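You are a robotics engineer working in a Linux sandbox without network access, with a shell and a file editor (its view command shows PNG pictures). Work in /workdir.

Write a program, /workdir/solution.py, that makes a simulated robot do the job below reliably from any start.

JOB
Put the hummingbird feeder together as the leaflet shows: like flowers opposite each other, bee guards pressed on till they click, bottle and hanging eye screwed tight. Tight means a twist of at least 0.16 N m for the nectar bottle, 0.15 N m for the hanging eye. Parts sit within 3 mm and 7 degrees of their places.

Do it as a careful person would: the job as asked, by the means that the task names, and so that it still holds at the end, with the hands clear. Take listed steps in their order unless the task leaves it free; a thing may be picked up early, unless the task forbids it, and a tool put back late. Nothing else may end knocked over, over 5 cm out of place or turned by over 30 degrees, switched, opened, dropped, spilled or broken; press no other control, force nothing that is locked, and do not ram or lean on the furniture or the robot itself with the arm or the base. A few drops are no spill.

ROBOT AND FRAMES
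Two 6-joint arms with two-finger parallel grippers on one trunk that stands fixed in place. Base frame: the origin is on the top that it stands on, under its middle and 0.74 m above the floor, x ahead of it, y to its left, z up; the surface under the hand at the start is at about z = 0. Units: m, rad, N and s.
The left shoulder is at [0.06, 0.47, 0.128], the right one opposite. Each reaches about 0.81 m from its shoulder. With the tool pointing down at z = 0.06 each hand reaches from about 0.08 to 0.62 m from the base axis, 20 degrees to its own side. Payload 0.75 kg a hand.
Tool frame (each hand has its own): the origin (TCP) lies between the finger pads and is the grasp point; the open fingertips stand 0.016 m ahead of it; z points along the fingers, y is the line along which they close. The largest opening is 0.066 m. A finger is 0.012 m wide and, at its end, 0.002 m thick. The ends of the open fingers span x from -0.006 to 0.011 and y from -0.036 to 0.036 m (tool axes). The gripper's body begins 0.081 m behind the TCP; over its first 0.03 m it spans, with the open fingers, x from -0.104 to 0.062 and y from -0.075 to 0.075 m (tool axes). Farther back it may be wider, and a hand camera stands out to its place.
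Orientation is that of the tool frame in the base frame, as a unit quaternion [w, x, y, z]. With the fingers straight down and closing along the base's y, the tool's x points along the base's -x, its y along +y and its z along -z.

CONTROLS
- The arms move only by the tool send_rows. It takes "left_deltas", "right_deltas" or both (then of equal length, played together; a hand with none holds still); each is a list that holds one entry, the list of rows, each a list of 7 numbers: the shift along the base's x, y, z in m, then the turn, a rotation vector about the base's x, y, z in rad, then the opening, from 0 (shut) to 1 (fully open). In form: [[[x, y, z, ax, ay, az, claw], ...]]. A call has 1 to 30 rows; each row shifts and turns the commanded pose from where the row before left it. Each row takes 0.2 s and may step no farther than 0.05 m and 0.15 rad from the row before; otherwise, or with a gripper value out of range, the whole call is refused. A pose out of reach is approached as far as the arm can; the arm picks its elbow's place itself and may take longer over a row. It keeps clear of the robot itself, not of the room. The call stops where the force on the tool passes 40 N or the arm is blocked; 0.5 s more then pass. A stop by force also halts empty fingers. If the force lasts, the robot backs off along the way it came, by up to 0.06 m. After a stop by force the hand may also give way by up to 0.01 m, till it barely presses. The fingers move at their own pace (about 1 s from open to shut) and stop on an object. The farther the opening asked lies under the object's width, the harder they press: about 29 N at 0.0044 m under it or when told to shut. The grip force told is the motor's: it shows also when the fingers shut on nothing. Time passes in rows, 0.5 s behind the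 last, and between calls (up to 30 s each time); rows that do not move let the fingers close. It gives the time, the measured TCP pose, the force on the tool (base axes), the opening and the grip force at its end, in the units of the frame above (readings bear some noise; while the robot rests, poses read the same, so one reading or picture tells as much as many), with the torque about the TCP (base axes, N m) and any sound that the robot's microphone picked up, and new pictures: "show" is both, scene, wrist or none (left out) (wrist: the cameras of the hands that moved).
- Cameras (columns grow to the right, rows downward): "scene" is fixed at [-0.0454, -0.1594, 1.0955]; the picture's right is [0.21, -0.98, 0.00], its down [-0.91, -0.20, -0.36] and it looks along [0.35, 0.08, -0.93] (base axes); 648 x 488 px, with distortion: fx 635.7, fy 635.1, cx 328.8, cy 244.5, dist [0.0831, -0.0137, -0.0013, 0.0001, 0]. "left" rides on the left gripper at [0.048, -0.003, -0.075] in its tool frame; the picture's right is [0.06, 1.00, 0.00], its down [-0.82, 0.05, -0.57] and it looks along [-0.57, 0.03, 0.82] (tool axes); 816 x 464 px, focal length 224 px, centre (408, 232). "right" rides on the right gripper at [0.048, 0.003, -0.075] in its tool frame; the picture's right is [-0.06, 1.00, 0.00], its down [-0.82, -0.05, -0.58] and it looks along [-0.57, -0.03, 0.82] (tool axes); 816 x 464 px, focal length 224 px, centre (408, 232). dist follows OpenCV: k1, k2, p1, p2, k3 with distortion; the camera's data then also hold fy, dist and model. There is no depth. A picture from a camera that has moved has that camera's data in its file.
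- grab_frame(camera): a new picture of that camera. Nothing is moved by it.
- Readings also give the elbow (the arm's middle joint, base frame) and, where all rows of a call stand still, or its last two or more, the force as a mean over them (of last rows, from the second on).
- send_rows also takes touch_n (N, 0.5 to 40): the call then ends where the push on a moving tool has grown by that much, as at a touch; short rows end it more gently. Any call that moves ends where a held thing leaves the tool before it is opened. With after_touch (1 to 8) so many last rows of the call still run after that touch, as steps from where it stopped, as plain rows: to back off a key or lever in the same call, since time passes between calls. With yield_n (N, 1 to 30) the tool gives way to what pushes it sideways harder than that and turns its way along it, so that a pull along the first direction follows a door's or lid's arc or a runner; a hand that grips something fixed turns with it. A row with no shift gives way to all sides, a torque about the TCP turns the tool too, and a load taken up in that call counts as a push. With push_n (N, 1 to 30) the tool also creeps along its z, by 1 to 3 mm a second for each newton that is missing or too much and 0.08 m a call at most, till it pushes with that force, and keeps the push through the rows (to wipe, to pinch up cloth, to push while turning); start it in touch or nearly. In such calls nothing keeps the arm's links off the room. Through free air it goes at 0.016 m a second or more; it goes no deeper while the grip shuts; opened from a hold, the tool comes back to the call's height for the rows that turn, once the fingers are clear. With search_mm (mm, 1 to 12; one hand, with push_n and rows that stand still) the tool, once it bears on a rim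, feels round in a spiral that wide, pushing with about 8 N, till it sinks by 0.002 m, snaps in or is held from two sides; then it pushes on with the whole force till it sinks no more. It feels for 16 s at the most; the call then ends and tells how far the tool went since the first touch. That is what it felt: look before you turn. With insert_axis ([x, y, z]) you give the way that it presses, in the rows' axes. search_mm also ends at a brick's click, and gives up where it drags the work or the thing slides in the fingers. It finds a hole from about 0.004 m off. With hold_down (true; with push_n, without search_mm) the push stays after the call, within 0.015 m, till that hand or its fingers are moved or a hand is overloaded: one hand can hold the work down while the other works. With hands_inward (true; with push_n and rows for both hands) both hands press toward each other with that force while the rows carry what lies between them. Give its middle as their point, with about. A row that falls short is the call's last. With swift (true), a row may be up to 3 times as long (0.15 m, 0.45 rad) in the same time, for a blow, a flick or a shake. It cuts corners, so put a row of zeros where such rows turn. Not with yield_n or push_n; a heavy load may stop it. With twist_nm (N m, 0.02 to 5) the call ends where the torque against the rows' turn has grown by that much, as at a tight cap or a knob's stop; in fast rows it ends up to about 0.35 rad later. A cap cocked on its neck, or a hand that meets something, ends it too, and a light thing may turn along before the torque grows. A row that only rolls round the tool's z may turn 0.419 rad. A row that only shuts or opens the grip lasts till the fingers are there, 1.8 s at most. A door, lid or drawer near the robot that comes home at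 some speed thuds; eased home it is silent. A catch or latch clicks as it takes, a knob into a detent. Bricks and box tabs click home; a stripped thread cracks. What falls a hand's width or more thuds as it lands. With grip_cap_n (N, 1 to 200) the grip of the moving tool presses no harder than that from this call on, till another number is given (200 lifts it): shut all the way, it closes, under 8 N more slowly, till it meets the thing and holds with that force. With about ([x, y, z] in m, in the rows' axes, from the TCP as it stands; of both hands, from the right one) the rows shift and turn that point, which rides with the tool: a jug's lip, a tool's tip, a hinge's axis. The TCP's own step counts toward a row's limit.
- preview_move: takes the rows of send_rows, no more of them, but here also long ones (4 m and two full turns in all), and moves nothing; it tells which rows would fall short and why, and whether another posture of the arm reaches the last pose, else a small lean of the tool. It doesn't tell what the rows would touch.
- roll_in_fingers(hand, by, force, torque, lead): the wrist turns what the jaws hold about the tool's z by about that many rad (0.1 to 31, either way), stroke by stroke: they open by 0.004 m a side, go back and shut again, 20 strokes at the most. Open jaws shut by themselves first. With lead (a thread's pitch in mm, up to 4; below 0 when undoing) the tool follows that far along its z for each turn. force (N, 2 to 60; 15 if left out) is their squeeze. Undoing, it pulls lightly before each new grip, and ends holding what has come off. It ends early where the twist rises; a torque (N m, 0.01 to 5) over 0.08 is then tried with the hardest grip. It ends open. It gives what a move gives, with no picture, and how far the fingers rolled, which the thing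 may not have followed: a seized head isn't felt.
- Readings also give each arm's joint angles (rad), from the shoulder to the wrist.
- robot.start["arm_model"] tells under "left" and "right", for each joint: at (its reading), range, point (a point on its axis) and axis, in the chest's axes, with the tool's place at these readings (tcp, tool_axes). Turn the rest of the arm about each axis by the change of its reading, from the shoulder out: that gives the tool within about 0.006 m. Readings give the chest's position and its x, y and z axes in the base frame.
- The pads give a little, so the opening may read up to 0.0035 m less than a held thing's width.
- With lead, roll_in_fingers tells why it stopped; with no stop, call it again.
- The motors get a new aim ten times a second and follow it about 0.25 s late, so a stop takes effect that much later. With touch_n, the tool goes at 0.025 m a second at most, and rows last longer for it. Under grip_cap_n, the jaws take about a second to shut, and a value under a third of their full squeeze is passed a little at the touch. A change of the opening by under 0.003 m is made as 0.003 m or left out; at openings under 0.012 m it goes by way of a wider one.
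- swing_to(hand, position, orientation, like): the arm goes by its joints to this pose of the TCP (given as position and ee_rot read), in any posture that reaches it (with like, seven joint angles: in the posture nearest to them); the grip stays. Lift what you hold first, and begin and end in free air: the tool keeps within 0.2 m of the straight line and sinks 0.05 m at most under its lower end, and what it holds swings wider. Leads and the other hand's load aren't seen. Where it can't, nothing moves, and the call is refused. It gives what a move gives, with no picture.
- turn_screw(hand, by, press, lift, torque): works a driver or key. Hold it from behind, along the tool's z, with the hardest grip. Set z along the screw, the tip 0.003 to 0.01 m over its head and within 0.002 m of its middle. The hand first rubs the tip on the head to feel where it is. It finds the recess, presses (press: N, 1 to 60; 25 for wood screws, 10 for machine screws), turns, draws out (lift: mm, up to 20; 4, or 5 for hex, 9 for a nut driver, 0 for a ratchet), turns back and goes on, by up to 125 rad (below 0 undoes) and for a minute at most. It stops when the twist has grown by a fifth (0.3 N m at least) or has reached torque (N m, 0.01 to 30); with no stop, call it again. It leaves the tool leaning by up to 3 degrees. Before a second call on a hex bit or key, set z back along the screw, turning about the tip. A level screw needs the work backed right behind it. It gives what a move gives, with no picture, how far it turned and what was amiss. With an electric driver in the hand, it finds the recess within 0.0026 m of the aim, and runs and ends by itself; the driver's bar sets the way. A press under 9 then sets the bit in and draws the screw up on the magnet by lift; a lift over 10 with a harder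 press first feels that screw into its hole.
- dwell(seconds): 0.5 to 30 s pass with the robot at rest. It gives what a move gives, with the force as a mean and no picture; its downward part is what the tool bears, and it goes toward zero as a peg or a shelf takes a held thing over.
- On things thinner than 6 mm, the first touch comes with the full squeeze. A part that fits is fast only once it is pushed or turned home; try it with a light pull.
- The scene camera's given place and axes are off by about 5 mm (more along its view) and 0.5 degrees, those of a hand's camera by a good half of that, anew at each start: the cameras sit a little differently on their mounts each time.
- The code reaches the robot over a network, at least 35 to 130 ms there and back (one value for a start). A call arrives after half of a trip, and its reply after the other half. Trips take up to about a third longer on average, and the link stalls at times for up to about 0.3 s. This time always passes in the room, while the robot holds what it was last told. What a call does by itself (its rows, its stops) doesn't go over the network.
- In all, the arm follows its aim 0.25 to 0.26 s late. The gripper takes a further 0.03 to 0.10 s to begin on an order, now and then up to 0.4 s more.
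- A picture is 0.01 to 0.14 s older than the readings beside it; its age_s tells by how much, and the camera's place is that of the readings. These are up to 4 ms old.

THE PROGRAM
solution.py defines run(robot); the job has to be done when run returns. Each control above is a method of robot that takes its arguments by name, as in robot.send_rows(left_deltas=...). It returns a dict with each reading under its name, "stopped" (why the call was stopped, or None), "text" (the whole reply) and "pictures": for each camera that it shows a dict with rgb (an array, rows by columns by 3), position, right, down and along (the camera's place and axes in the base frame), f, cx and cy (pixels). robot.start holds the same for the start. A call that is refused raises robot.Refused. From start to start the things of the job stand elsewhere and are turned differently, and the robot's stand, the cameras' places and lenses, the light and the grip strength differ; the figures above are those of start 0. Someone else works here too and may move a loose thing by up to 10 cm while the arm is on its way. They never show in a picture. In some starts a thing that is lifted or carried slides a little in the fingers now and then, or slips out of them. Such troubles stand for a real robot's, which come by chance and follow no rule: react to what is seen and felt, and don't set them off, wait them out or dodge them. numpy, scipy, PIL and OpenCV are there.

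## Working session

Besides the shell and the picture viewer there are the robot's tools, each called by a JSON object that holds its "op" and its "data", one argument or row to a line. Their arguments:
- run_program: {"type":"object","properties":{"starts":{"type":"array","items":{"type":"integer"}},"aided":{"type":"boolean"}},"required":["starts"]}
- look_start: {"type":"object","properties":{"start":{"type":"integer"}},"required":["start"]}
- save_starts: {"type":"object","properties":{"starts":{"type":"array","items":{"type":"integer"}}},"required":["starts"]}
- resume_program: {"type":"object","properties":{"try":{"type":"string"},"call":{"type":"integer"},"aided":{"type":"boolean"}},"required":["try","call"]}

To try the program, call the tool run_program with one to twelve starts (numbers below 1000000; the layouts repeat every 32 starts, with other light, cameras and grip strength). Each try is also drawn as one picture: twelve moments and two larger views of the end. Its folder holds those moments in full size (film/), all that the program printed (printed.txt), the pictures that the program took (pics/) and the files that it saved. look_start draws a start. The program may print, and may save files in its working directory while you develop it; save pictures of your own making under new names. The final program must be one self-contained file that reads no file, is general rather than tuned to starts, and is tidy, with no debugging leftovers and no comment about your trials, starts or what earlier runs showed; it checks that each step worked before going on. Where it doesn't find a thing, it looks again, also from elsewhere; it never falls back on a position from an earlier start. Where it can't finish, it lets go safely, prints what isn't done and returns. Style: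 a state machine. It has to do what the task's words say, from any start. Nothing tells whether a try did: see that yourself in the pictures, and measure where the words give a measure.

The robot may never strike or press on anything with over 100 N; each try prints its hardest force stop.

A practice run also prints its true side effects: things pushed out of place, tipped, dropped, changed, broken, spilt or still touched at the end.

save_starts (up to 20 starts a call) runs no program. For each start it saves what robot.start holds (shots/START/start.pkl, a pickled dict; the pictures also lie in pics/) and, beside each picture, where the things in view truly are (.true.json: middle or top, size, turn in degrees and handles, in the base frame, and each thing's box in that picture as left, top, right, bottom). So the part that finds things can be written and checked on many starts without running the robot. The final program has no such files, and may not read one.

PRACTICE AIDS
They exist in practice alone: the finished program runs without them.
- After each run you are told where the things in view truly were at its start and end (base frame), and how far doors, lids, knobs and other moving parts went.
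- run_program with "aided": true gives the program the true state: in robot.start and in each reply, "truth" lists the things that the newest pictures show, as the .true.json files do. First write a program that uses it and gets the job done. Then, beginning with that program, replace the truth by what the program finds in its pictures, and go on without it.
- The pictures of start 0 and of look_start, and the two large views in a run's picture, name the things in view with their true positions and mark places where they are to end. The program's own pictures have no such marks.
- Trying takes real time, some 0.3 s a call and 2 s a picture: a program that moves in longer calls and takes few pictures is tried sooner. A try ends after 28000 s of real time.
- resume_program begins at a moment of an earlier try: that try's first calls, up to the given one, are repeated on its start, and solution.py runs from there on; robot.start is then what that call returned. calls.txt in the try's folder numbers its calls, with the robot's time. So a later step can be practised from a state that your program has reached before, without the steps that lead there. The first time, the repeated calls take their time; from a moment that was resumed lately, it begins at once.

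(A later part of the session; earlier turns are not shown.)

```bash
cd /workdir; cat src/60_handling.py src/80_machine.py
```

```text
# ----------------------------------------------------------------- handling

SMALL_LEANS = np.radians([0, 12, -12, 24, -24, 36, -36, 48, -48])
RIGHTING_LEANS = np.radians([sign * lean for lean in range(45, 96, 5) for sign in (1, -1)])
LYING_LEANS = np.radians([sign * lean for lean in range(50, 131, 10) for sign in (1, -1)])
MOST_COMFORT = 2.0
WORK_AREA = np.array([[x, y] for x in np.arange(0.08, 0.52, 0.015) for y in np.arange(-0.42, 0.3, 0.015)])


def backed(hand, distance):
    return hand @ frame(-UP * distance)


class Move:
    """A way to take a part with one arm and to bring it to a goal; held is the part's pose in the hand."""

    def __init__(self, score, arm, part, grasp, goal):
        self.score, self.arm, self.part, self.grasp, self.goal = score, arm, part, grasp, goal
        self.grip, self.held = part.grip, None

    @property
    def overlap(self):
        """How far the hand must back off to have its fingertips clear of the part."""
        skin = carry(inverse(self.grasp), np.vstack([self.part.kind.skin, self.part.hull]))
        return TIP[2] - skin[np.hypot(skin[:, 0], skin[:, 1]) < 0.035, 2].min() + 0.012

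    @property
    def gripped(self):
        return -0.0045 < self.arm.width - self.grip.width < 0.003

    def hand_for(self, spot):
        """The hand, turned as planned, that has the held part's foot at this spot."""
        return frame(spot, (self.goal @ self.grasp)[:3, :3]) @ frame(-self.held[:3, 3])


class Handling:
    """Plans and makes the moves of single parts."""

    def __init__(self, scene):
        self.scene, self.room, self.carrying = scene, scene.room, None

    def comfort(self, arm, hand, opening, without):
        """How well a pose of the hand suits the arm's joints and the room."""
        ease = arm.ease(hand)
        if ease >= 0.03:
            ease = min(ease, arm.ease(shifted(hand, UP * 0.03)), arm.ease(backed(hand, 0.04)))
        if ease < 0.03:
            return NEVER
        body = np.vstack([arm.body(hand), arm.body(backed(hand, 0.04))])
        pads = carry(hand, np.vstack(mirrored(FINGER, opening)))
        gap = min(self.room.gap(np.vstack([body, pads]), [*without, "table"]), body[:, 2].min(), 10 * pads[:, 2].min())
        return NEVER if gap < 0.003 else min(ease / 0.5, 1.0) + min(gap / 0.012, 1.0)

    def pick(self, arm, part, pose, lean):
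        """The score of the best grasp with this lean of a part at this pose, and that grasp."""
        options = [(NEVER, None)]
        for grasp in part.grip.grasps(pose, lean):
            hand = pose @ grasp
            low = carry(hand, np.vstack(mirrored(FINGER, part.grip.opening)))[:, 2].min()
            hand = shifted(hand, UP * max(0.0, 0.0015 - low))
            options.append((self.comfort(arm, hand, part.grip.opening, part.whole), inverse(pose) @ hand))
        return max(options, key=lambda option: option[0])

    def plan(self, part, arms, leans, goals, without=()):
        """The best move to one of goals(grasp), pairs of a bonus and a pose; None if there is none."""
        best = Move(NEVER, None, part, None, None)
        for arm in arms:
            for lean in leans:
                taking, grasp = self.pick(arm, part, part.pose, lean)
                for bonus, goal in sorted(goals(grasp), key=lambda option: -option[0]) if taking > NEVER else ():
                    score = taking + bonus - 2 * part.upright * abs(lean)
                    if score + MOST_COMFORT < best.score:
                        break
                    score += self.comfort(arm, goal @ grasp, part.grip.width + 0.008, [*part.whole, *without])
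                    if score > best.score:
                        best = Move(score, arm, part, grasp, goal)
        return best if best.arm else None

    def handy_spots(self, part, count):
        """The best free places for a part, with their bonus: near the base, where the right hand works well."""
        right, base = self.scene.right, self.scene.base
        room = self.room.margin(WORK_AREA, [part]) - part.kind.radius - 0.012
        ranked = sorted(((25 * min(free, 0.05) - 12 * max(abs(right.distance(place) - 0.35) - 0.09, 0.0)
                          - 2 * norm(place - base.place) - norm(place - part.place), place)
                         for place, free in zip(WORK_AREA, room) if free > 0.008), key=lambda spot: -spot[0])
        spots = []
        for bonus, place in ranked:
            if len(spots) < count and all(norm(place - other) > 0.045 for _, other in spots):
                spots.append((bonus, place))
        return spots

    def righting(self, part):
        """The best move that stands a lying part up, letting it tip the last few degrees if its foot is wide."""
        spots = self.handy_spots(part, 8)

        def goals(grasp):
            back = unit(np.cross(UP, grasp[:3, 2]))
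            return [(bonus - 3 * short, part.kind.resting(place, about_z(yaw) @ turn(back * short)))
                    for short in np.arange(0, part.kind.slack + 0.001, 0.07) for bonus, place in spots for yaw in every(18)]

        return self.plan(part, self.scene.arms, RIGHTING_LEANS, goals)

    def shifting(self, part):
        """The best move to a handier place; a lying part is to lie so that the right hand can stand it up."""
        goals = []
        for bonus, place in self.handy_spots(part, 50 if part.upright else 20):
            for yaw in every(12):
                goal = part.kind.resting(place, about_z(yaw) @ part.pose[:3, :3])
                if not part.upright:
                    chance = max(self.pick(self.scene.right, part, goal, lean)[0] for lean in np.radians([55, -55]))
                    goals.append((bonus + max(chance, -3.0), goal))
                elif norm(place - part.place) > 0.03:
                    goals.append((bonus, goal))
        return self.plan(part, self.scene.arms, SMALL_LEANS if part.upright else LYING_LEANS, lambda grasp: goals)

    def apart(self, part, place):
        """How far a part is from a place on the table."""
        return min(norm(place - disc[:2]) - disc[2] for disc in self.room.things[part])

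    def prepare(self, part):
        """Stands a part up or brings it to a handier place, or else moves a neighbour that keeps the hands from it."""
        near = [other for other in self.scene.loose(*LOOSE_KINDS) if other is not part and self.apart(other, part.place) < 0.08]
        near.sort(key=lambda other: self.apart(other, part.place))
        move = (None if part.upright else self.righting(part)) or self.shifting(part) or self.clearing(near, part.place, 0.08)
        if move is None:
            raise Trouble(f"neither hand can take the {part.kind.name}")
        self.set_down(move)

    def clearing(self, parts, place, radius):
        """A move that takes one of the parts out of a circle on the table."""
        self.room.things["reserved"] = [(*place, radius, -1.0)]
        moves = (part.kind is HANGING_EYE and not part.upright and self.righting(part) or self.shifting(part) for part in parts)
        move = next(filter(None, moves), None)
        del self.room.things["reserved"]
        return move

    def stage(self, arm, reach):
        """One move towards having the base within an arm's reach, with room for the ring; False if that is so."""
        base, riders = self.scene.base, self.scene.base.whole
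        movable = [part for part in self.scene.loose(*LOOSE_KINDS) if part.kind is not PERCH_RING]
        needed, now = PERCH_RING.radius + 0.002, arm.distance(base.place)

        def in_the_way(place, spare):
            return [part for part in movable if self.apart(part, place) < needed + spare]

        def cost(place):
            far = arm.distance(place) - reach + 0.01
            crowd = len(in_the_way(place, 0.012)) + 0.3 * len(in_the_way(place, 0.03))
            crowd += any(part.kind is NECTAR_BOTTLE for part in in_the_way(place, 0.04))
            return crowd + 5 * norm(place - base.place) + 6 * abs(far + 0.04) + (far > -0.01) * (4 + 40 * far)

        if now < reach and (riders[1:] or self.room.margin(base.place[None], riders + movable)[0] > needed):
            move, place, blocking = None, base.place, [] if riders[1:] else in_the_way(base.place, 0.0)
            if not blocking:
                return False
        else:
            spots = [(-cost(place), place) for place, free in zip(WORK_AREA, self.room.margin(WORK_AREA, riders + movable))
                     if free > needed + 0.01 and norm(place) > 0.18 and 0.3 < arm.distance(place) < max(reach, now - 0.03)]
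            goals = [(bonus - 0.2 * abs(wrap(spin)), on_table(*place, heading(base.pose[:3, 0]) + spin))
                     for bonus, place in spots for spin in every(12)]
            move = self.plan(base, self.scene.arms, SMALL_LEANS, lambda grasp: goals, movable)
            place = move and move.goal[:2, 3]
            blocking = move and in_the_way(place, 0.012)
        move = self.clearing(blocking, place, needed) if blocking else move
        if move is None:
            raise Trouble("there is no place for the base")
        self.set_down(move)
        return True

    def seize(self, move):
        """Looks at the part till it stays put, and grips it."""
        arm, part, grip = move.arm, move.part, move.grip
        self.scene.use(arm)
        arm.opening, planned = grip.opening, part.place
        for look in range(5):
            hover = backed(part.pose @ move.grasp, move.overlap + (0.0 if look else 0.04))
            arm.travel(hover if arm.ease(hover) > 0 else backed(part.pose @ move.grasp, move.overlap))
            before = part.place
            self.scene.sight(arm, part)
            if norm(part.place - planned) > 0.025:
                raise Trouble(f"the {part.kind.name} has moved")
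            if look and norm(part.place - before) < 0.002:
                break
        hand = part.pose @ move.grasp
        arm.glide(hand)
        if norm(arm.pose[:3, 3] - hand[:3, 3]) > 0.002:
            arm.settle(hand, 0.0015, 2, -hand[:3, 2] * 0.008)
        arm.grip(0.0, grip.force)
        held = inverse(arm.pose) @ part.pose
        move.held = shifted(held, [0.0, -carry(held @ move.grasp, grip.pad)[1], 0.0])
        self.check_grip(move)

    def take(self, move):
        self.seize(move)
        self.carrying, move.arm.load = move, carry(move.held, move.part.hull)
        self.scene.lift(move.part)
        move.arm.glide(shifted(move.arm.pose, UP * 0.025), 0.01)
        self.look_in_hand(move)

    def check_grip(self, move):
        if not move.gripped:
            raise Trouble(f"the fingers do not hold the {move.part.kind.name} rightly")

    def look_in_hand(self, move, tolerance=0.0):
        """Notes how the part sits in the fingers, if that has changed; gives the view without the part."""
        self.check_grip(move)
        view = move.arm.look()
        held = self.scene.in_hand(move.arm, move.part, move.held, view)
        if norm((held - move.held)[:3, 3]) > tolerance:
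            move.held = held
        return view.without(move.part.kind.lying_shape.solids, move.arm.pose @ held)

    def let_go(self, move, pose):
        """Opens a little and backs off along the fingers."""
        arm = move.arm
        arm.grip(arm.width + 0.009)
        self.carrying, arm.load = None, arm.load[:0]
        self.scene.note(move.part, pose)
        arm.glide(backed(arm.pose, move.overlap), 0.01)

    def set_down(self, move):
        self.take(move)
        self.lower(move)
        self.scene.sight(move.arm, move.part)

    def lower(self, move):
        """Sets the held part on the table at the move's goal."""
        arm = move.arm
        arm.travel(shifted(move.goal @ inverse(move.held), UP * 0.02))
        self.look_in_hand(move)
        hand = move.goal @ inverse(move.held)
        arm.descend(hand, 0.004)
        pose = arm.pose @ move.held
        self.let_go(move, levelled(pose) if pose[2, 2] > 0.9 else pose)

    def free_hands(self):
        """Puts what is still held back where it was taken, opens both hands and takes them home."""
        move = self.carrying
        if move and move.gripped:
            try:
                move.arm.anchor()
                move.arm.glide(shifted(move.arm.pose, UP * 0.02), 0.01)
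                move.goal = move.part.pose
                self.lower(move)
            except Trouble as trouble:
                print(f"While putting the {move.part.kind.name} back: {trouble}")
        self.carrying = None
        for arm in self.scene.arms:
            arm.anchor()
            arm.grip(arm.width + 0.012)
            arm.load = arm.load[:0]
            away = backed(arm.pose, 0.05)
            if self.room.gap(arm.outline(arm.pose)) < 0.03 and arm.ease(away) > 0:
                arm.glide(away, 0.01)
            arm.travel(arm.home)


# ------------------------------------------------------------ state machine

State = enum.Enum("State", "CALIBRATE SURVEY RING FLOWERS GUARDS BOTTLE MOAT EYE FINISH RECOVER")
RING_REACH, WORK_REACH = 0.62, 0.47
MOST_TROUBLES, MOST_MOVES = 6, 40


class Job:
    """Each state makes one move and names the next state; any trouble leads to RECOVER and a new survey."""

    def __init__(self, robot):
        self.scene = Scene(robot)
        self.handling = Handling(self.scene)
        self.mounting = Mounting(self.scene, self.handling)
        self.visits, self.troubles, self.shots = collections.Counter(), collections.Counter(), None

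    def run(self):
        state = State.CALIBRATE
        while state:
            self.visits[state] += 1
            try:
                state = getattr(self, state.name.lower())() if self.visits[state] <= MOST_MOVES else self.finish()
            except Trouble as trouble:
                print(f"{state.name}: {trouble}")
                self.troubles[state] += 1
                state = State.RECOVER if self.troubles[state] <= MOST_TROUBLES else self.finish()

    def next_loose(self, *kinds):
        """The part of these kinds to take next, or None if all are on."""
        if len(self.scene.mounted(*kinds)) == sum(kind.count for kind in kinds):
            return None
        if not self.scene.loose(*kinds):
            raise Trouble(f"no loose {' or '.join(kind.name for kind in kinds)} is to be seen")
        return min(self.scene.loose(*kinds), key=lambda part: self.scene.right.distance(part.place))

    def advance(self, kinds, mount, fasten=None):
        """Makes one move towards having these parts on and fast; False if they are."""
        resting = [part for part in self.scene.mounted(*kinds) if not part.fast]
        part = resting[0] if resting else self.next_loose(*kinds)
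        arm, reach = (self.scene.left, RING_REACH) if PERCH_RING in kinds else (self.scene.right, WORK_REACH)
        if part and not self.handling.stage(arm, reach):
            (fasten if resting else mount)(part)
        return part is not None

    def calibrate(self):
        self.shots = self.scene.tour()
        self.scene.place_base([shot.view() for shot in self.shots], ANYHOW)
        self.scene.calibrate_both()
        return State.SURVEY

    def survey(self):
        shots, self.shots = self.shots or self.scene.tour(), None
        self.scene.survey([shot.view() for shot in shots])
        if not self.scene.complete:
            for tall in [self.scene.base] + self.scene.loose(NECTAR_BOTTLE, ANT_MOAT):
                shots += self.scene.overlook(tall.place)
            self.scene.survey([shot.view() for shot in shots])
        return State.RING

    def ring(self):
        return State.RING if self.advance([PERCH_RING], self.mounting.ring) else State.FLOWERS

    def flowers(self):
        return State.FLOWERS if self.advance([PINK_FLOWER, WHITE_FLOWER], self.mounting.flower) else State.GUARDS

    def guards(self):
        return State.GUARDS if self.advance([BEE_GUARD], self.mounting.guard, self.mounting.press) else State.BOTTLE

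    def bottle(self):
        return State.BOTTLE if self.advance([NECTAR_BOTTLE], self.mounting.bottle, self.mounting.screw_again) else State.MOAT

    def moat(self):
        return State.MOAT if self.advance([ANT_MOAT], self.mounting.moat) else State.EYE

    def eye(self):
        return State.EYE if self.advance([HANGING_EYE], self.mounting.eye, self.mounting.screw_again) else State.FINISH

    def recover(self):
        self.handling.free_hands()
        return State.SURVEY if self.visits[State.SURVEY] else State.CALIBRATE

    def finish(self):
        try:
            self.handling.free_hands()
        except Trouble as trouble:
            print(f"The hands did not get home: {trouble}")
        left = [kind.name for kind in LOOSE_KINDS if sum(part.fast for part in self.scene.mounted(kind)) < kind.count]
        print(f"Not done: {', '.join(left)}." if left else "The feeder is put together.")


def run(robot):
    Job(robot).run()
```

```bash
cd /workdir; cat src/55_scene.py src/32_kinds.py src/35_room.py src/30_parts.py
```

```text
# -------------------------------------------------------------------- scene

LOOKOUTS = [(0.25, -0.41, -70), (0.43, -0.36, 0), (0.27, -0.27, 0), (0.39, -0.13, 0), (0.22, -0.07, 70), (0.16, -0.22, 170)]
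FIXTURE_SOLIDS = [lathe([(radius, z) for z in np.linspace(0, min(top, 0.3), 8)], (x, y), 16) for x, y, radius, top in FIXTURES]
ANYHOW = [0.02, 0.02, 0.02, 0.05, 0.05, 0.05]
NEARLY = [0.004, 0.004, 0.001, 0.005, 0.005, 0.04]


class Scene:
    """What is known of the parts, and the arms that look at them."""

    def __init__(self, robot):
        self.link, self.room, self.chance = Link(robot), Room(), np.random.default_rng(0)
        self.left, self.right = self.arms = [Arm(self.link, self.room, side) for side in ("left", "right")]
        self.base, self.parts, self.tours = Part(FEEDER_BASE, np.eye(4)), [], 0

    def loose(self, *kinds):
        return [part for part in self.parts if part.kind in kinds and part.seat is None]

    def mounted(self, *kinds):
        return [part for part in self.base.riders if part.kind in kinds]

    def note(self, part, pose):
        part.pose = pose
        self.room.things[part] = part.kind.cylinders(pose)
        for rider in part.riders:
            self.note(rider, pose @ rider.seat)

    def mount(self, part, seat):
        if part.seat is None:
            self.base.riders.append(part)
        part.seat = seat
        self.note(part, self.base.pose @ seat)

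    def lift(self, part):
        for lifted in part.whole:
            self.room.things.pop(lifted, None)

    def use(self, arm):
        """Sends the other arm home."""
        other = self.left if arm is self.right else self.right
        if norm((other.pose - other.home)[:3, 3]) > 0.08:
            other.travel(other.home)

    def tour(self):
        """Pictures of the whole table, each time from somewhat different places."""
        shots = []
        for arm in self.arms:
            self.use(arm)
            arm.opening = FULL_OPENING
            for lookout in LOOKOUTS:
                x, y, yaw = lookout + self.chance.uniform(-1, 1, 3) * [0.025, 0.025, 30] * (self.tours > 0)
                poses = (frame([x, y * arm.sense, z], hand_axes(math.radians(yaw) * arm.sense)) for z in (0.22, 0.25, 0.28))
                pose = next((p for p in poses if arm.ease(p) > 0.02 and self.room.gap(arm.outline(p)) > 0.03), None)
                if pose is not None:
                    arm.travel(pose)
                    shots.append(arm.shoot())
        self.tours += 1
        return shots

    def overlook(self, place):
        """A picture from right above a place, in a list; it is empty if no camera gets there."""
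        options = [(arm, frame([*place, z], hand_axes(yaw, pitch)) @ frame(-arm.seat[:3, 3]))
                   for pitch in (0.0, 0.3, 0.6) for z in (0.26, 0.32) for arm in self.arms[::-1] for yaw in every(12)]
        for arm, pose in options:
            if arm.ease(pose) > 0.1 and self.room.gap(arm.outline(pose)) > 0.03:
                self.use(arm)
                arm.travel(pose)
                return [arm.shoot()]
        return []

    @property
    def complete(self):
        return len(self.parts) == sum(kind.count for kind in LOOSE_KINDS)

    def fit_base(self, view, guess, doubt=NEARLY, reaches=(10, 6, 4, 3, 2)):
        """Fits the base where the parts on it leave it in view."""
        def solids(*kinds):
            return [carry(part.seat, part.kind.skin) for part in self.mounted(*kinds)]

        view = view.without(solids(PINK_FLOWER, WHITE_FLOWER), guess, 4, STEMS)
        view = view.without(solids(BEE_GUARD, NECTAR_BOTTLE, ANT_MOAT, HANGING_EYE), guess, 4)
        return fit(view, RINGED_BASE if self.mounted(PERCH_RING) else BASE, guess, doubt, reaches)

    def find_base(self, view, doubt):
        """The best fit of the base anywhere in a picture, however it is turned."""
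        best = Fit(self.base.pose)
        for guess in [self.base.pose] + BASE_PATTERN.proposals(view, 2):
            rough = fit(view, ROUND_BASE, guess, doubt, (25, 16, 10, 6, 4))
            if rough.points:
                guess = spun_to_spouts(view, rough.pose, self.mounted(PINK_FLOWER, WHITE_FLOWER))
                best = max(best, self.fit_base(view, guess, doubt, (6, 4, 3, 2)), key=lambda found: found.merit)
        return best

    def place_base(self, views, doubt):
        best = max((self.find_base(view, doubt) for view in views), key=lambda found: found.agreement * found.merit)
        if not best.good(0.45, 60):
            raise Trouble("the base is not to be seen")
        self.note(self.base, levelled(best.pose))

    def calibrate(self, arm):
        """Calibrates an arm on the base; gives the first pose from which it saw it well."""
        self.use(arm)
        calibration, posts = Calibration(arm), []
        for pose in calibration.stations(self.base.pose, self.chance):
            arm.travel(pose)
            view = arm.look()
            found = self.find_base(view, ANYHOW)
            if found.good(0.55, 100):
                calibration.add(view, found)
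                self.note(self.base, calibration.solve()[1])
                posts.append((found.merit, pose))
        if len(posts) >= 6:
            calibration.measure_fingers()
            misfit, place = calibration.solve()
            if misfit < 3:
                arm.calibrated = True
                self.note(self.base, place)
                return max(posts, key=lambda post: post[0])[1]
        arm.zero, arm.seat = np.zeros(6), calibration.seat
        raise Trouble(f"the {arm.side} arm's pictures of the base do not agree")

    def calibrate_both(self):
        """Calibrates the arms, then makes them agree on the base once it has stood still for both."""
        x, y = self.base.place
        self.room.things["unseen"] = [(x, y, 0.5, 0.06)] + [(*spot[:2], 0.06, 0.15) for spot in circle(0.25, 0.0, (x, y), 14)]
        posts, places = {}, {}
        for arm in self.arms:
            posts[arm], places[arm] = self.calibrate(arm), self.base.pose
        for arm in self.arms * 2:
            self.use(arm)
            arm.travel(posts[arm])
            self.place_base([arm.look()], ANYHOW)
            if norm((self.base.pose - places[arm])[:2, 3]) < 0.004:
                break
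            places[arm] = self.base.pose
        self.note(self.base, reconcile(places))
        del self.room.things["unseen"]

    def survey(self, views):
        """Finds the leaflet, the base, the loose parts and the bottle holder."""
        if "holder" not in self.room.things:
            self.room.put_leaflet(find_leaflet(views))
        views = [view.without([LEAFLET], self.room.panel, 4).without(FIXTURE_SOLIDS, np.eye(4)) for view in views]
        self.place_base(views, ON_TABLE)
        for part in self.loose(*LOOSE_KINDS):
            self.lift(part)
        self.parts = list(self.base.riders)
        for part in self.base.whole:
            views = [view.without([part.kind.skin], part.pose) for view in views]
        holder = self.room.things.pop("holder", None)
        for kind in LOOSE_KINDS:
            count = kind.count - len(self.mounted(kind))
            for part in find_parts(views, kind, count, self.room) if count else ():
                self.parts.append(part)
                self.note(part, part.pose)
                views = [view.without(kind.lying_shape.solids, part.pose) for view in views]
        standing = [bottle for bottle in self.loose(NECTAR_BOTTLE) if bottle.upright]
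        self.room.things["holder"] = holder or [(*(standing[0].place if standing else find_holder(views)[0]), 0.04, 0.017)]
        for bottle in standing:
            in_holder = norm(bottle.place - self.room.things["holder"][0][:2]) < 0.02
            self.note(bottle, frame([*bottle.place, HOLDER_FLOOR * in_holder]))

    def sight(self, arm, part):
        """Looks at a part on the table and notes where it is."""
        view = arm.look()
        found = self.fit_base(view, part.pose, ON_TABLE, WIDE) if part is self.base else fit_resting(view, part.kind, part.pose)
        if not found.good(0.35):
            raise Trouble(f"the {part.kind.name} is not where it was")
        self.note(part, levelled(found.pose) if part is self.base else found.pose)

    def in_hand(self, arm, part, held, view):
        """A part's pose in the hand, as the picture shows it."""
        doubt = [0.002, 0.001, 0.002, 0.04 if part.kind is PERCH_RING else 0.01, 0.04, 0.03]
        guess = arm.pose @ held
        if part is self.base:
            found = self.fit_base(view, guess)
        else:
            found = fit(view, part.shape, guess, doubt, (8, 4, 3, 2), arm.pose[:3, :3])
        return inverse(arm.pose) @ found.pose if found.good(0.35) else held


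TIP = np.array([0.0034, 0.0, 0.0152])


def every(count, first=0.0):
    return first + np.arange(count) * 2 * math.pi / count


class Grip:
    """Where the pads take a part (mm): its width there, the heights on it, and how far behind the fingertips."""

    def __init__(self, width, force, heights, depth, spins=None, aside=0.0, on_axis=False):
        self.width, self.force, self.spins = width * MM, force, spins
        self.spots = [np.array([0.0, y, z]) * MM for z in heights for y in sorted({aside, -aside})]
        self.pad = TIP * [not on_axis, 0, 1] - UP * depth * MM
        self.opening = min(self.width + 0.018, FULL_OPENING)

    def grasps(self, pose, lean):
        """Poses of the hand in the part's axes that close level."""
        spins = every(24, heading(pose[2, :2])) if self.spins is None else self.spins
        return [frame(about_z(spin) @ spot, hand_axes(spin, lean)) @ frame(-self.pad)
                for spot in self.spots for spin in spins if abs(pose[2, :3] @ about_z(spin)[:, 1]) < 0.2]


class Kind:
    """A sort of part: its looks and grips, upright and lying, and the room it takes (discs of height and radius, mm)."""

    def __init__(self, name, count, shape, discs, grip, lying_grip=None, lying_shape=None, studs=(), slack=0.0):
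        self.name, self.count, self.shape, self.grip, self.slack = name, count, shape, grip, slack
        self.lying_shape, self.lying_grip = lying_shape or shape, lying_grip or grip
        self.discs = np.array([[0, 0, z * MM, r * MM] for z, r in discs] + list(studs))
        self.radius, self.middle = self.discs[:, 3].max(), UP * self.discs[:, 2].max() / 2
        self.hull = np.vstack([circle(r, z, (x, y), 8 if r < 0.05 else 16) for x, y, z, r in self.discs])
        self.skin = np.vstack(self.lying_shape.solids + [circle(r, z, (x, y)) for x, y, z, r in self.discs if r > 0.02 or z == 0])

    def shape_at(self, pose):
        return self.shape if pose[2, 2] > 0.9 else self.lying_shape

    def cylinders(self, pose):
        lean = norm(pose[:2, 2])
        return [(x, y, radius, z + radius * lean)
                for (x, y, z), radius in zip(carry(pose, self.discs[:, :3]), self.discs[:, 3])]

    def resting(self, place, axes):
        """The pose with these axes that touches the table, with the part's middle over place."""
        return frame([*(place[:2] - axes[:2] @ self.middle), -(self.skin @ axes[2]).min()], axes)


FEEDER_BASE = Kind("base", 1, BASE, [(0, 70), (11, 76), (34, 72), (47, 23.5)], Grip(47, 40, [43], 6),
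                   studs=[[*spout[:2], SPOUT_TOP, 0.004] for spout in SPOUTS])
PERCH_RING = Kind("perch ring", 1, RING, [(0, 78), (3, 100), (12, 78)], Grip(3.9, 40, [9], 3.5, every(8, math.pi / 8), 76.2))
PINK_FLOWER, WHITE_FLOWER = (Kind(f"{colour} flower", 2, FLOWERS[colour], [(0, 8), (12, 18)],
                                  Grip(35, 15, [8.6], 5.6, every(10, math.pi / 2))) for colour in ("pink", "white"))
BEE_GUARD = Kind("bee guard", 4, GUARD, [(0, 7.85), (11, 7.85), (14.5, 4.2)], Grip(15.7, 20, [7], 5), slack=0.28)
NECTAR_BOTTLE = Kind("bottle", 1, BOTTLE, [(0, 18), (17, 23), (48, 29), (70, 29), (91, 29), (112, 29), (122, 23), (141, 3.5)],
                     Grip(58, 40, [100], 14, on_axis=True), Grip(58, 40, [80, 100, 60], 9), WHOLE_BOTTLE)
ANT_MOAT = Kind("ant moat", 1, MOAT, [(0, 23.4), (17.2, 27.7)], Grip(55.4, 12, [16], 10))
HANGING_EYE = Kind("hanging eye", 1, EYE, [(0, 11.4), (11.5, 11.4), (30.7, 17.5), (48, 5)],
                   Grip(7, 40, [42], 18, every(2), on_axis=True), Grip(35, 25, [30.7], 2.5, every(2, math.pi / 2)), slack=0.28)
LOOSE_KINDS = (PERCH_RING, NECTAR_BOTTLE, ANT_MOAT, PINK_FLOWER, WHITE_FLOWER, BEE_GUARD, HANGING_EYE)
FEEDER_GRIP = Grip(58, 40, [134], 14, on_axis=True)


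class Part:
    """One part; seat is its pose in the base's axes once it is on, and it is fast once that is checked."""

    def __init__(self, kind, pose):
        self.kind, self.pose, self.seat, self.fast, self.riders = kind, pose, None, False, []

    @property
    def upright(self):
        return self.pose[2, 2] > 0.9

    @property
    def shape(self):
        return self.kind.shape_at(self.pose)

    @property
    def grip(self):
        if any(rider.kind is NECTAR_BOTTLE for rider in self.riders):
            return FEEDER_GRIP
        return self.kind.grip if self.upright else self.kind.lying_grip

    @property
    def place(self):
        return carry(self.pose, self.kind.middle)[:2]

    @property
    def whole(self):
        return [self] + self.riders

    @property
    def hull(self):
        return np.vstack([self.kind.hull] + [carry(rider.seat, rider.kind.hull) for rider in self.riders])


# ---------------------------------------------------------------- clearance

BODY = np.array([[x, y, z] for z in (-0.081, -0.13) for x, y in
                 [(0.062, -0.03), (0.062, 0), (0.062, 0.03), (-0.104, -0.025), (-0.104, 0.025), (-0.07, -0.03), (-0.07, 0.03)]
                 + [(x, y) for x in (-0.035, 0.0, 0.035) for y in (-0.075, -0.04, 0.04, 0.075)]]
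                + [[0.062, y, -0.066] for y in (-0.02, 0.02)] + [[0.0, 0.0, -0.07]])
FINGER = np.array([[x, y, z] for xs, ys, z in [((-2, 8), (2,), 15), ((-7, 11), (8,), 0), ((-12, 14), (15,), -14),
                                              ((-17, 17), (3, 22), -28), ((-22, 25), (5, 22, 40), -40),
                                              ((-30, 25), (5, 42), -62)] for x in xs for y in ys])
FIXTURES = [(0.0, 0.0, 0.05, 0.06), (-0.02, 0.0, 0.04, 1.0), (0.03, 0.47, 0.12, 0.05), (0.03, -0.47, 0.12, 0.05),
            (0.06, 0.47, 0.075, 0.2), (0.06, -0.47, 0.075, 0.2)]


def beyond(*sides):
    """The distance from a convex body, given the distances beyond its sides."""
    return np.sqrt(sum(np.maximum(side, 0) ** 2 for side in sides)) + np.minimum(np.max(sides, axis=0), 0)


class Room:
    """What the arms keep clear of: the table, the leaflet and upright cylinders (x, y, radius, top)."""

    def __init__(self):
        self.things = {}
        self.put_leaflet(on_table(0.45, 0.0), 0.32)

    def put_leaflet(self, foot, half_width=0.22):
        self.panel, self.half_width = foot @ frame(axes=about_y(LEAFLET_LEAN)), half_width

    def from_leaflet(self, points):
        behind, aside, up = ((points - self.panel[:3, 3]) @ self.panel[:3, :3]).T
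        return beyond(-behind, np.abs(aside) - self.half_width, up - 0.3)

    def cylinders(self, without):
        return np.array(FIXTURES + [c for name, thing in self.things.items() if name not in without for c in thing]).T

    def gap(self, points, without=()):
        """The least distance of the points from anything but the named things."""
        x, y, radius, top = self.cylinders(without)
        apart = beyond(np.hypot(points[:, :1] - x, points[:, 1:2] - y) - radius, points[:, 2:] - top)
        least = min(apart.min(), self.from_leaflet(points).min())
        return float(least if "table" in without else min(least, points[:, 2].min()))

    def margin(self, places, without=()):
        """How far places on the table are from anything but the named things."""
        x, y, radius, _ = self.cylinders(without)
        apart = np.hypot(places[:, :1] - x, places[:, 1:2] - y) - radius
        return np.minimum(apart.min(axis=1), self.from_leaflet(np.c_[places, np.zeros(len(places))]))


# -------------------------------------------------------------------- parts

MM = 0.001
FULL_OPENING = 0.066
SPOUTS = [np.array([0.052 * math.cos(a), 0.052 * math.sin(a), 0.0]) for a in np.radians([45, 135, 225, 315])]
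SPOUT_TOP, COLLAR_TOP = 0.055, 0.047


def turned(*profile, centre=(0.0, 0.0), count=48):
    """A round solid from (radius, height) pairs in millimetres."""
    return lathe(np.array(profile) * MM, centre, count)


COLLAR = turned((23.5, 34), (23.5, 47))
ROUND_BASE = Shape("red", [turned((76, 6), (76, 11), count=72), turned((72, 11), (72, 28.5), (68.4, 34), count=72), COLLAR],
                   [circle(0.019, COLLAR_TOP)])
SPOUT = Shape("red", [turned((4, 46), (4, 54), (3, 55), count=16)], [circle(0.0016, SPOUT_TOP, count=12)])
STEMS, BORES = ([points + spout for spout in SPOUTS] for points in (SPOUT.solids[0], SPOUT.holes[0]))
BASE = Shape("red", ROUND_BASE.solids + STEMS, ROUND_BASE.holes + BORES)
RINGED_BASE = Shape("red", [turned((73.5, 22.7), (72, 28.5), (68.4, 34), count=72), COLLAR] + STEMS, BASE.holes)


def hoop(profile, count, corners=3):
    """A ring with this cross-section, (radius, height) pairs in millimetres, as convex pieces."""
    return [np.array([[r * math.cos(a), r * math.sin(a), z] for r, z in profile
                      for a in np.linspace(k, k + 1, corners) * 2 * math.pi / count]) * MM for k in range(count)]


def tube(radius, z, thickness):
    return circle(thickness, 0, (radius, z), 8)[:, :2]


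PETALS = circle(0.01155, 0, count=5)
FLOWERS = {colour: Shape(colour, [turned((6.85, 5.7), (6.85, 11.6), centre=p, count=14) for p in PETALS]
                         + [turned((10.5, 5.7), (10.5, 12), count=20)], [circle(0.00485, 0.012, count=16)])
           for colour in ("pink", "white")}
GUARD = Shape("yellow", [turned((7.85, 0), (7.85, 10.9), (4.2, 14.5), count=24)])
MOAT = Shape("green", [turned((23.4, 0), (27.7, 17.2))], [circle(0.0045, 0.011, count=16)])
SPOKE = np.array([[r, y, z] for r in (78, 97) for y in (-2.6, 2.6) for z in (0.8, 4)]) * MM
RING = Shape("green", hoop([(74.3, 0), (74.3, 11.7), (78.2, 11.7), (78.2, 0)], 24) + hoop(tube(97.4, 2.6, 2.5), 24)
             + [SPOKE @ about_z(k * math.pi / 4).T for k in range(8)])
EYE_RING_HEIGHT = 0.0307
EYE = Shape("black", [turned((11.4, -0.2), (11.4, 11.5), (7.5, 17.5), count=24)]
            + [piece[:, [0, 2, 1]] + UP * EYE_RING_HEIGHT for piece in hoop(tube(14, 0, 3.5), 12, 2)])
CAP_TOP, STUD_TOP, HUB_TOP = 0.122, 0.141, 0.011
CAP = Shape("red", [turned((23, 119), (23, 122)), turned((3.5, 122), (3.5, 141), count=16)])
STUD = Shape("red", [turned((3.5, 133), (3.5, 141), count=16)])
BOTTLE = Shape("red", CAP.solids + [turned((22.8, 14.7), (22.8, 17.4))])
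GLASS = [turned((17.8, 0.3), (17.8, 15), count=24), turned((20.8, 17.4), (20.8, 26.3), count=24),
         turned((20.8, 26.3), (27.5, 47), (27.5, 113.3), (22.6, 119), count=24)]
WHOLE_BOTTLE = Shape("glass", BOTTLE.solids + GLASS)
LEAFLET_LEAN = math.radians(27)
LEAFLET = np.array([[0.0, y, z] for y in np.linspace(-0.215, 0.215, 20) for z in np.linspace(-0.005, 0.305, 16)])


def mirrored(points, opening):
    return [(np.array(points) * MM + [0, opening / 2, 0]) * [1, side, 1] for side in (-1, 1)]


def fingers(opening):
    return mirrored([[8.4, -0.1, 15.2], [-1.5, -0.1, 15.2], [8.4, 1.6, 15.2],
                     [19.1, 27, -40], [-21.4, 5.4, -40], [-21.4, 27, -40]], opening)


def finger_roots(opening):
    return mirrored([[27, 17, -40], [27, 300, -40], [-24, 4, -40], [-30, 4, -55], [-200, 4, -60], [-200, 300, -60]], opening)
```

```bash
cd /workdir; cat src/10_geometry.py src/20_vision.py; cat dev/aid.py dev/build.sh dev/ed.py
```

```text
import collections
import contextlib
import copy
import enum
import math

import cv2
import numpy as np
from scipy.optimize import least_squares
from scipy.spatial.transform import Rotation

UP = np.array([0.0, 0.0, 1.0])
NEVER = -math.inf


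# ---------------------------------------------------------------- geometry

def turn(vector):
    return cv2.Rodrigues(np.asarray(vector, float))[0]


def turn_of(matrix):
    return Rotation.from_matrix(matrix).as_rotvec()


def about_y(angle):
    c, s = math.cos(angle), math.sin(angle)
    return np.array([[c, 0.0, s], [0.0, 1.0, 0.0], [-s, 0.0, c]])


def about_z(angle):
    c, s = math.cos(angle), math.sin(angle)
    return np.array([[c, -s, 0.0], [s, c, 0.0], [0.0, 0.0, 1.0]])


def frame(position=(0, 0, 0), axes=None):
    result = np.eye(4)
    result[:3, 3] = position
    if axes is not None:
        result[:3, :3] = axes
    return result


def inverse(pose):
    return frame(-pose[:3, :3].T @ pose[:3, 3], pose[:3, :3].T)


def carry(pose, points):
    return np.asarray(points) @ pose[:3, :3].T + pose[:3, 3]


def shifted(pose, shift):
    return frame(pose[:3, 3] + shift, pose[:3, :3])


def norm(vector):
    return float(np.linalg.norm(vector))


def unit(vector):
    return np.asarray(vector, float) / max(norm(vector), 1e-12)


def wrap(angle, period=2 * math.pi):
    return (angle + period / 2) % period - period / 2


def heading(vector):
    return math.atan2(vector[1], vector[0])


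def angle_between(a, b):
    return math.atan2(norm(np.cross(a, b)), float(np.dot(a, b)))


def bend(a, b):
    """The smallest turn that takes direction a to direction b."""
    return turn(unit(np.cross(a, b)) * angle_between(a, b))


def on_table(x, y, yaw=0.0):
    return frame([x, y, 0.0], about_z(yaw))


def levelled(pose):
    return on_table(*pose[:2, 3], heading(pose[:3, 0]))


def wrap_spin(axes, fold):
    """The turn of these axes, as a vector, for a thing that looks the same fold times a turn."""
    spin = heading(axes[:, 0])
    return turn_of(axes @ about_z(wrap(spin, 2 * math.pi / fold) - spin))


def hand_axes(yaw, pitch=0.0):
    """Fingers down, camera looking along the heading yaw; pitch points the fingers that way too."""
    return about_z(yaw) @ about_y(math.pi - pitch)


# ------------------------------------------------------------------ vision

WOOD = np.array([190.0, 157.0, 116.0], np.float32)


def ramp(value, low, high):
    return np.clip((value - low) / (high - low), 0.0, 1.0)


def tints(rgb):
    r, g, b = rgb[..., 0], rgb[..., 1], rgb[..., 2]
    return (r - g) / (r + g + 12), (g - b) / (g + b + 12), rgb.max(axis=-1)


def likeness(colour, rgb):
    """How much (0 to 1) white-balanced pixels look like the named colour."""
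    warm, sallow, bright = tints(rgb)
    if colour == "red":
        return ramp(warm - 0.5 * np.abs(sallow), 0.13, 0.33)
    if colour == "green":
        return ramp(warm, 0.02, -0.14)
    if colour == "yellow":
        return ramp(sallow - 0.7 * np.abs(warm), 0.17, 0.33)
    if colour == "pink":
        return ramp(warm - 1.5 * sallow, 0.0, 0.2) * ramp(sallow + 0.3 * (0.3 - warm), 0.1, 0.04) * ramp(warm, 0.5, 0.4)
    if colour == "white":
        return ramp(np.abs(warm) + np.abs(sallow), 0.17, 0.08) * ramp(bright, 70, 110)
    if colour == "glass":
        return np.maximum(likeness("white", rgb), likeness("red", rgb))
    if colour == "dark":
        return ramp(bright, 150, 90)
    if colour == "black":
        return ramp(bright, 115, 75) * ramp(np.abs(warm) + np.abs(sallow), 0.24, 0.12)
    return ramp(np.abs(warm - 0.09) + np.abs(sallow - 0.15), 0.2, 0.12)


class Shape:
    """A part as its colour, convex solids whose union makes its outline, and rims of dark holes."""

    def __init__(self, colour, solids, holes=()):
        self.colour, self.solids, self.holes = colour, solids, holes


def circle(radius, z, centre=(0.0, 0.0), count=48):
    a = np.linspace(0, 2 * math.pi, count, endpoint=False)
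    return np.stack([centre[0] + radius * np.cos(a), centre[1] + radius * np.sin(a), np.full(count, z)], axis=1)


def lathe(profile, centre=(0.0, 0.0), count=48):
    return np.vstack([circle(radius, z, centre, count) for radius, z in profile])


class View:
    """One picture with the camera's pose, white-balanced on the table's wood."""

    def __init__(self, picture, camera):
        self.camera, self.focal = camera, picture["f"]
        self.middle = np.array([picture["cx"], picture["cy"]]) - 0.5
        rgb = np.asarray(picture["rgb"], np.float32)
        self.size = np.array(rgb.shape[1::-1])
        self.rgb = cv2.GaussianBlur(rgb, (0, 0), 0.6) * (WOOD / self.wood_in(rgb))
        self.hidden = np.zeros(rgb.shape[:2], np.uint8)

    def wood_in(self, rgb):
        v, u = np.mgrid[2:rgb.shape[0]:6, 2:rgb.shape[1]:6]
        pixels, spots = rgb[v, u].reshape(-1, 3), self.on_level(np.stack([u.ravel(), v.ravel()], 1), 0.0)
        warm, sallow, bright = tints(pixels)
        keep = ((np.abs(spots[:, 0] - 0.3) < 0.35) & (np.abs(spots[:, 1]) < 0.55) & (bright > 75)
                & (np.abs(warm - 0.06) < 0.14) & (sallow > -0.06) & (sallow < 0.35))
        return np.median(pixels[keep], axis=0) if keep.sum() > 200 else WOOD

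    def project(self, points):
        local = (np.asarray(points) - self.camera[:3, 3]) @ self.camera[:3, :3]
        return self.focal * local[..., :2] / np.maximum(local[..., 2:], 0.004) + self.middle

    def rays(self, pixels):
        flat = (np.asarray(pixels, float) - self.middle) / self.focal
        return np.concatenate([flat, np.ones(flat.shape[:-1] + (1,))], axis=-1) @ self.camera[:3, :3].T

    def on_level(self, pixels, z):
        rays = self.rays(pixels)
        return self.camera[:3, 3] + rays * (z - self.camera[2, 3]) / np.minimum(rays[..., 2:], -1e-6)

    def sample(self, pixels, image=None):
        grid = pixels.astype(np.float32)
        return cv2.remap(self.rgb if image is None else image, grid[..., 0], grid[..., 1], cv2.INTER_LINEAR,
                         borderMode=cv2.BORDER_REPLICATE)

    def marked(self, mask, pixels):
        """Whether pixels lie in the mask or outside of the picture."""
        whole = np.round(pixels).astype(int)
        inside = np.clip(whole, 0, self.size - 1)
        return (mask[inside[..., 1], inside[..., 0]] > 0) | (whole != inside).any(axis=-1)

    def read(self, image, points):
        """An image's values at these points, and whether each is in plain and steep enough view."""
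        pixels = self.project(points)
        whole = np.clip(np.round(pixels).astype(int), 0, self.size - 1)
        offset = points - self.camera[:3, 3]
        steep = (np.hypot(offset[..., 0], offset[..., 1]) < -1.5 * offset[..., 2]) & (offset @ self.camera[:3, 2] > 0.02)
        return image[whole[..., 1], whole[..., 0]], steep & ~self.marked(self.hidden, pixels)

    def outline_of(self, solids, pose):
        mask = np.zeros_like(self.hidden)
        for solid in solids:
            points = carry(pose, solid)
            points = points[(points - self.camera[:3, 3]) @ self.camera[:3, 2] > 0.004]
            if len(points):
                hull = cv2.convexHull(np.clip(self.project(points), -4000, 4000).astype(np.float32))
                cv2.fillConvexPoly(mask, np.round(hull[:, 0] * 16).astype(np.int32), 1, shift=4)
        return mask

    def without(self, solids, pose, margin=2, spared=()):
        """The same view with these solids hidden."""
        view = copy.copy(self)
        mask = cv2.dilate(self.outline_of(solids, pose), np.ones((2 * margin + 1,) * 2, np.uint8))
        view.hidden = self.hidden | (mask & ~self.outline_of(spared, pose))
        return view

    def share(self, shape, pose):
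        """How much of what is in view of the shape has its colour."""
        inside = (self.outline_of(shape.solids, pose) > 0) & (self.hidden == 0)
        return float(likeness(shape.colour, self.rgb[inside]).sum() / (inside.sum() + 1))

    def contour(self, shape, pose):
        """Visible points of the shape's outline and hole rims, their normals in the picture, and which are rims."""
        mask = self.outline_of(shape.solids, pose)
        points, normals, rims = [], [], []
        for solid, is_rim in [(s, False) for s in shape.solids] + [(h, True) for h in shape.holes]:
            flat = np.clip(self.project(carry(pose, solid)), -4000, 4000)
            corner = cv2.convexHull(flat.astype(np.float32), returnPoints=False)[:, 0]
            after = np.roll(corner, -1)
            sides = flat[after] - flat[corner]
            lengths = np.linalg.norm(sides, axis=1) + 1e-9
            ends = np.cumsum(lengths)
            marks = np.linspace(0, ends[-1], int(np.clip(ends[-1] / 2.5, 10, 200)), endpoint=False)
            side = np.searchsorted(ends, marks, side="right")
            share = (1 - (ends[side] - marks) / lengths[side])[:, None]
            point = solid[corner[side]] * (1 - share) + solid[after[side]] * share
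            normal = sides[side][:, ::-1] * [1, -1] / lengths[side, None]
            where = self.project(carry(pose, point))
            normal *= np.sign(np.sum(normal * (where - flat[corner].mean(axis=0)), axis=1))[:, None]
            seen = ~(self.marked(self.hidden, where + 2 * normal) | self.marked(self.hidden, where - 2 * normal))
            if not is_rim:
                seen &= ~self.marked(mask, where + 1.8 * normal)
            points.append(point[seen])
            normals.append(normal[seen])
            rims.append(np.full(seen.sum(), is_rim))
        return np.vstack(points), np.vstack(normals), np.concatenate(rims)

    def edges(self, colour, where, normals, rims, reach):
        """How far along the normals the picture's edges lie, and whether one was found."""
        span = 5
        steps = np.arange(-2 * reach - span - 2, 2 * reach + span + 3) / 2
        line = where[:, None] + steps[:, None] * normals[:, None]
        rgb = self.sample(line)
        like, light = likeness(colour, rgb), np.log(rgb.max(axis=-1) + 15)
        signal = np.where(rims[:, None], -1.6 * light, like)
        total = np.cumsum(np.pad(signal, ((0, 0), (1, 0))), axis=1)
        k = np.arange(span + 2, len(steps) - span - 2)
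        drop = (total[:, k] - total[:, k - span] - total[:, k + span + 1] + total[:, k + 1]) / span
        drop = np.where(rims[:, None], drop * like[:, k + span], drop)
        blocked = self.marked(self.hidden, line)
        drop *= ~(blocked[:, k - span] | blocked[:, k + span])
        best = np.argmax(drop * np.exp(-0.5 * (steps[k] / (1.2 * reach)) ** 2), axis=1)
        rows = np.arange(len(where))
        found, centre = drop[rows, best] > 0.25, k[best]
        window = rgb[rows[:, None], centre[:, None] + np.arange(-span, span + 1)]
        inner, outer = window[:, :2].mean(axis=1), window[:, -2:].mean(axis=1)
        contrast = np.sum((inner - outer) ** 2, axis=1)
        mix = np.clip(np.einsum("nsc,nc->ns", window - outer[:, None], inner - outer) / (contrast[:, None] + 1), 0, 1)
        return steps[centre] + (mix.sum(axis=1) - span - 0.5) / 2, found & (contrast > 150)


class Fit:
    """A pose with the share of the visible contour that agrees with it, and how much of it was visible."""

    def __init__(self, pose, agreement=0.0, points=0, spread=None):
        self.pose, self.agreement, self.points, self.spread = pose, agreement, points, spread

    @property
    def merit(self):
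        return self.agreement * math.sqrt(self.points)

    def good(self, agreement=0.55, points=16):
        return self.agreement >= agreement and self.points >= points


def fit(view, shape, guess, doubt, reaches=(8, 4, 2, 2), axes=np.eye(3)):
    """Moves a shape onto the picture's edges. doubt: sigmas of the guess's shift and turn along these axes."""
    pose, own = guess, np.kron(np.eye(2), guess[:3, :3].T @ axes)
    weight = own @ np.diag(1 / np.square(doubt)) @ own.T
    for reach in reaches:
        points, normals, rims = view.contour(shape, pose)
        if len(points) < 6:
            return Fit(guess)
        where = view.project(carry(pose, points))
        offsets, found = view.edges(shape.colour, where, normals, rims, reach)
        if found.sum() < 5:
            return Fit(guess, 0.0, len(points))
        target = (where + offsets[:, None] * normals)[found]
        model, normal = points[found], normals[found]
        for scale in (reach, reach / 2, reach / 3):
            now = view.project(carry(pose, model))
            miss = np.sum((target - now) * normal, axis=1)
            moves = [np.broadcast_to(axis, model.shape) for axis in np.eye(3)] + [np.cross(a, model) for a in np.eye(3)]
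            slope = np.stack([np.sum((view.project(carry(pose, model + 1e-5 * m)) - now) * normal, axis=1) / 1e-5
                              for m in moves], axis=1)
            trust = 0.5 / (1 + (miss / scale) ** 2) ** 2
            back = inverse(pose) @ guess
            gain = slope.T @ (slope * trust[:, None]) + weight
            change = np.linalg.solve(gain, slope.T @ (trust * miss) + weight @ np.r_[back[:3, 3], turn_of(back[:3, :3])])
            pose = pose @ frame(change[:3], turn(change[3:]))
    miss = np.sum((target - view.project(carry(pose, model))) * normal, axis=1)
    return Fit(pose, float(np.sum(np.abs(miss) < 1.2)) / len(points), len(points), np.linalg.inv(gain))

import pickle,time,traceback
np.set_printoptions(precision=4, suppress=True, linewidth=200)
LOG=open('log.txt','w'); TXT=open('texts.txt','w'); NCALL=[0]; LINK=[None]; SHOW=[0]; REC=[]; FITS=[]; SHOTS={}
def log(*a): print('#%d'%NCALL[0],*a,file=LOG); LOG.flush()
def mm(v): return (np.asarray(v)*1000).round(1)
NAMES={v:k for k,v in KINDS.items()}
def tp(part,near=None):
    near=part.place if near is None else near
    O=[o for o in LINK[0].reply.get('truth') or [] if o['name']==NAMES[part.kind]]
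    if not O: return None
    o=min(O,key=lambda o:norm(np.array(o['centre'][:2])-near[:2])); return 'T(%d %d z%d yaw%d tilt%d)'%(*np.round(np.array(o['centre'][:2])*1000),round(o['foot_top_z'][0]*1000),o['yaw'],o['tilt'])
def hook(cls,name,before=None,after=None):
    f=getattr(cls,name)
    def g(*a,**k):
        if before: before(*a,**k)
        r=f(*a,**k)
        if after: after(r,*a,**k)
        return r
    setattr(cls,name,g)
def _called(r,self,name,**k):
    NCALL[0]+=1; LINK[0]=self
    extra=[l for l in r['text'].split('\n') if not l.startswith(('left_','left j','right_','right j','chest','t:','stops so far'))] if name!='grab_frame' else []
    side=k.get('hand') or k.get('camera') or ('left' if 'left_deltas' in k else 'right')
    print(f'#{NCALL[0]}',name,{a:(b if 'deltas' not in a else len(b[0])) for a,b in k.items() if a not in('position','orientation','like')},*[self.reply[side+'_'+n] for n in('position','wrist_force','ft_torque','gripper_width','grip_force')],extra,file=TXT); TXT.flush()
    if extra: log('   !',' | '.join(extra)[:230])
hook(Link,'call',after=_called)
hook(Arm,'send',after=lambda r,s,aims,free=True,**o:REC.append(dict(n=NCALL[0],side=s.side,aim=s.aim,q=s.joints,f=s.reading('wrist_force'),m=s.reading('ft_torque'),adrift=s.adrift,free=free,pose=s.pose,lead=s.lead.copy())))
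def show(view,items,name):
    im=cv2.resize(np.clip(view.rgb,0,255).astype(np.uint8)[:,:,::-1],None,fx=2,fy=2,interpolation=cv2.INTER_CUBIC)
    for shape,pose in items:
        P,n,r=view.contour(shape,pose)
        for w in view.project(carry(pose,P)): cv2.circle(im,tuple(np.round((w+.5)*16-4).astype(int)),6,(255,255,0),-1,cv2.LINE_AA,3)
    cv2.imwrite(f'o{NCALL[0]:04d}_{name}.jpg',im[:700,300:1332])
_fit=fit
def fit(view,shape,guess,*a,**k):
    f=_fit(view,shape,guess,*a,**k)
    if SHOW[0]:
        FITS.append((NCALL[0],shape.colour,guess,f.pose,f.agreement))
        name={id(SPOUT):'spout',id(STUD):'stud',id(CAP):'cap',id(BASE):'base',id(RINGED_BASE):'base'}.get(id(shape),shape.colour)
        show(view,[(shape,f.pose)],name); log('     fit',name,'%.2f/%d'%(f.agreement,f.points),mm(f.pose[:3,3]-guess[:3,3]),np.degrees(turn_of(f.pose[:3,:3]@guess[:3,:3].T)).round(1))
    return f
def _quiet(*a,**k): SHOW[0]=0
def _surveyed(r,sc,views):
    SHOW[0]=1; log('survey',' '.join('%s(%d %d%s)'%(p.kind.name[:3],*p.place*1000,'' if p.upright else ' lying') for p in [sc.base]+sc.parts if p.seat is None))
hook(Scene,'survey',_quiet,_surveyed)
hook(Calibration,'solve',after=lambda r,c:c.tips and log('calibrated',c.arm.side,len(c.sightings),'misfit %.2f'%r[0],mm(c.errors)))
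hook(Scene,'calibrate_both',after=lambda r,sc:log('base',mm(sc.base.place),round(math.degrees(heading(sc.base.pose[:3,0]))),tp(sc.base),[mm(a.zero[0]) for a in sc.arms]))
hook(Handling,'take',lambda h,m:log('TAKE',m.part.kind.name,m.arm.side,'score %.1f'%m.score,mm(m.part.place),'->',mm(m.goal[:3,3]),'tilts',*[round(math.degrees(angle_between((p@m.grasp)[:3,2],-UP))) for p in (m.part.pose,m.goal)]),
     lambda r,h,m:log('  held',mm(m.held[:3,3]-inverse(m.grasp)[:3,3]),'w',m.arm.width,m.arm.reading('grip_force'),tp(m.part)))
hook(Handling,'let_go',lambda h,m,p:log('  let go',mm((m.arm.pose@m.held)[:3,3]),m.arm.reading('wrist_force')))
hook(Scene,'sight',after=lambda r,sc,a,p:log('  seen',mm(p.place),tp(p)))
hook(Arm,'settle',lambda a,p,*x,**k:setattr(a,'n0',NCALL[0]),lambda r,a,p,*x,**k:log('    settled',NCALL[0]-a.n0,mm((a.pose-p)[:3,3])))
hook(Mounting,'insert',after=lambda r,s,m,*a,**k:log('  in',mm((m.arm.pose@m.held)[:3,3]-r),m.arm.reading('wrist_force')))
hook(Mounting,'release',after=lambda r,s,m,seat:log('  ON',m.part.kind.name,tp(m.part),tp(s.base)))
hook(Arm,'sink',lambda a,h,*x:setattr(a,'p0',(NCALL[0],a.pose,a.joints)),lambda r,a,h,*x:NCALL[0]>a.p0[0] and log('    sunk',NCALL[0]-a.p0[0],mm((a.pose-a.p0[1])[:3,3]),'dq',mm(a.joints-a.p0[2]),'short',mm(a.pose[2,3]-h),'borne'*bool(a.borne),a.reading('wrist_force')[2]))
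hook(Arm,'bear',after=lambda r,a,q,push,**k:log('    bear',push,mm(a.pose[:3,3]),'roll %.2f lag %.3f'%(a.joints[5],q[5]-a.joints[5]),a.reading('wrist_force'),a.reading('ft_torque')[2],a.width))
hook(Trouble,'__init__',lambda t,*a:log('TROUBLE',*a))
ARMS={}
def _shot(r,a): ARMS[a.side]=a; SHOTS[NCALL[0]]=dict(side=a.side,q=r.joints,w=r.width,truth=a.link.reply.get('truth'),**{k:r.picture[k] for k in('f','cx','cy')})
hook(Arm,'shoot',after=_shot)
_run=run
def run(robot):
    try: (EXPERIMENT if 'EXPERIMENT' in globals() else _run)(robot)
    except Exception: log(traceback.format_exc()); print('CRASH')
    finally: pickle.dump(dict(REC=REC,FITS=FITS,SHOTS=SHOTS,CAL={k:(a.zero,a.seat) for k,a in ARMS.items()}),open('rec.pkl','wb')); log('end',time.process_time())
#!/bin/bash
cd /workdir; cat src/[0-8]*.py dev/true.py dev/aid.py dev/$1.py > solution.py; python3 -c "import ast;ast.parse(open('solution.py').read())"
def sub(f,a,b,n=1):
    f='/workdir/'+f; s=open(f).read(); assert a in s,(f,a); open(f,'w').write(s.replace(a,b,n))
def between(f,a,b,new):
    f='/workdir/'+f; s=open(f).read(); i=s.index(a); j=s.index(b,i) if b else len(s); open(f,'w').write(s[:i]+new+s[j:])
```

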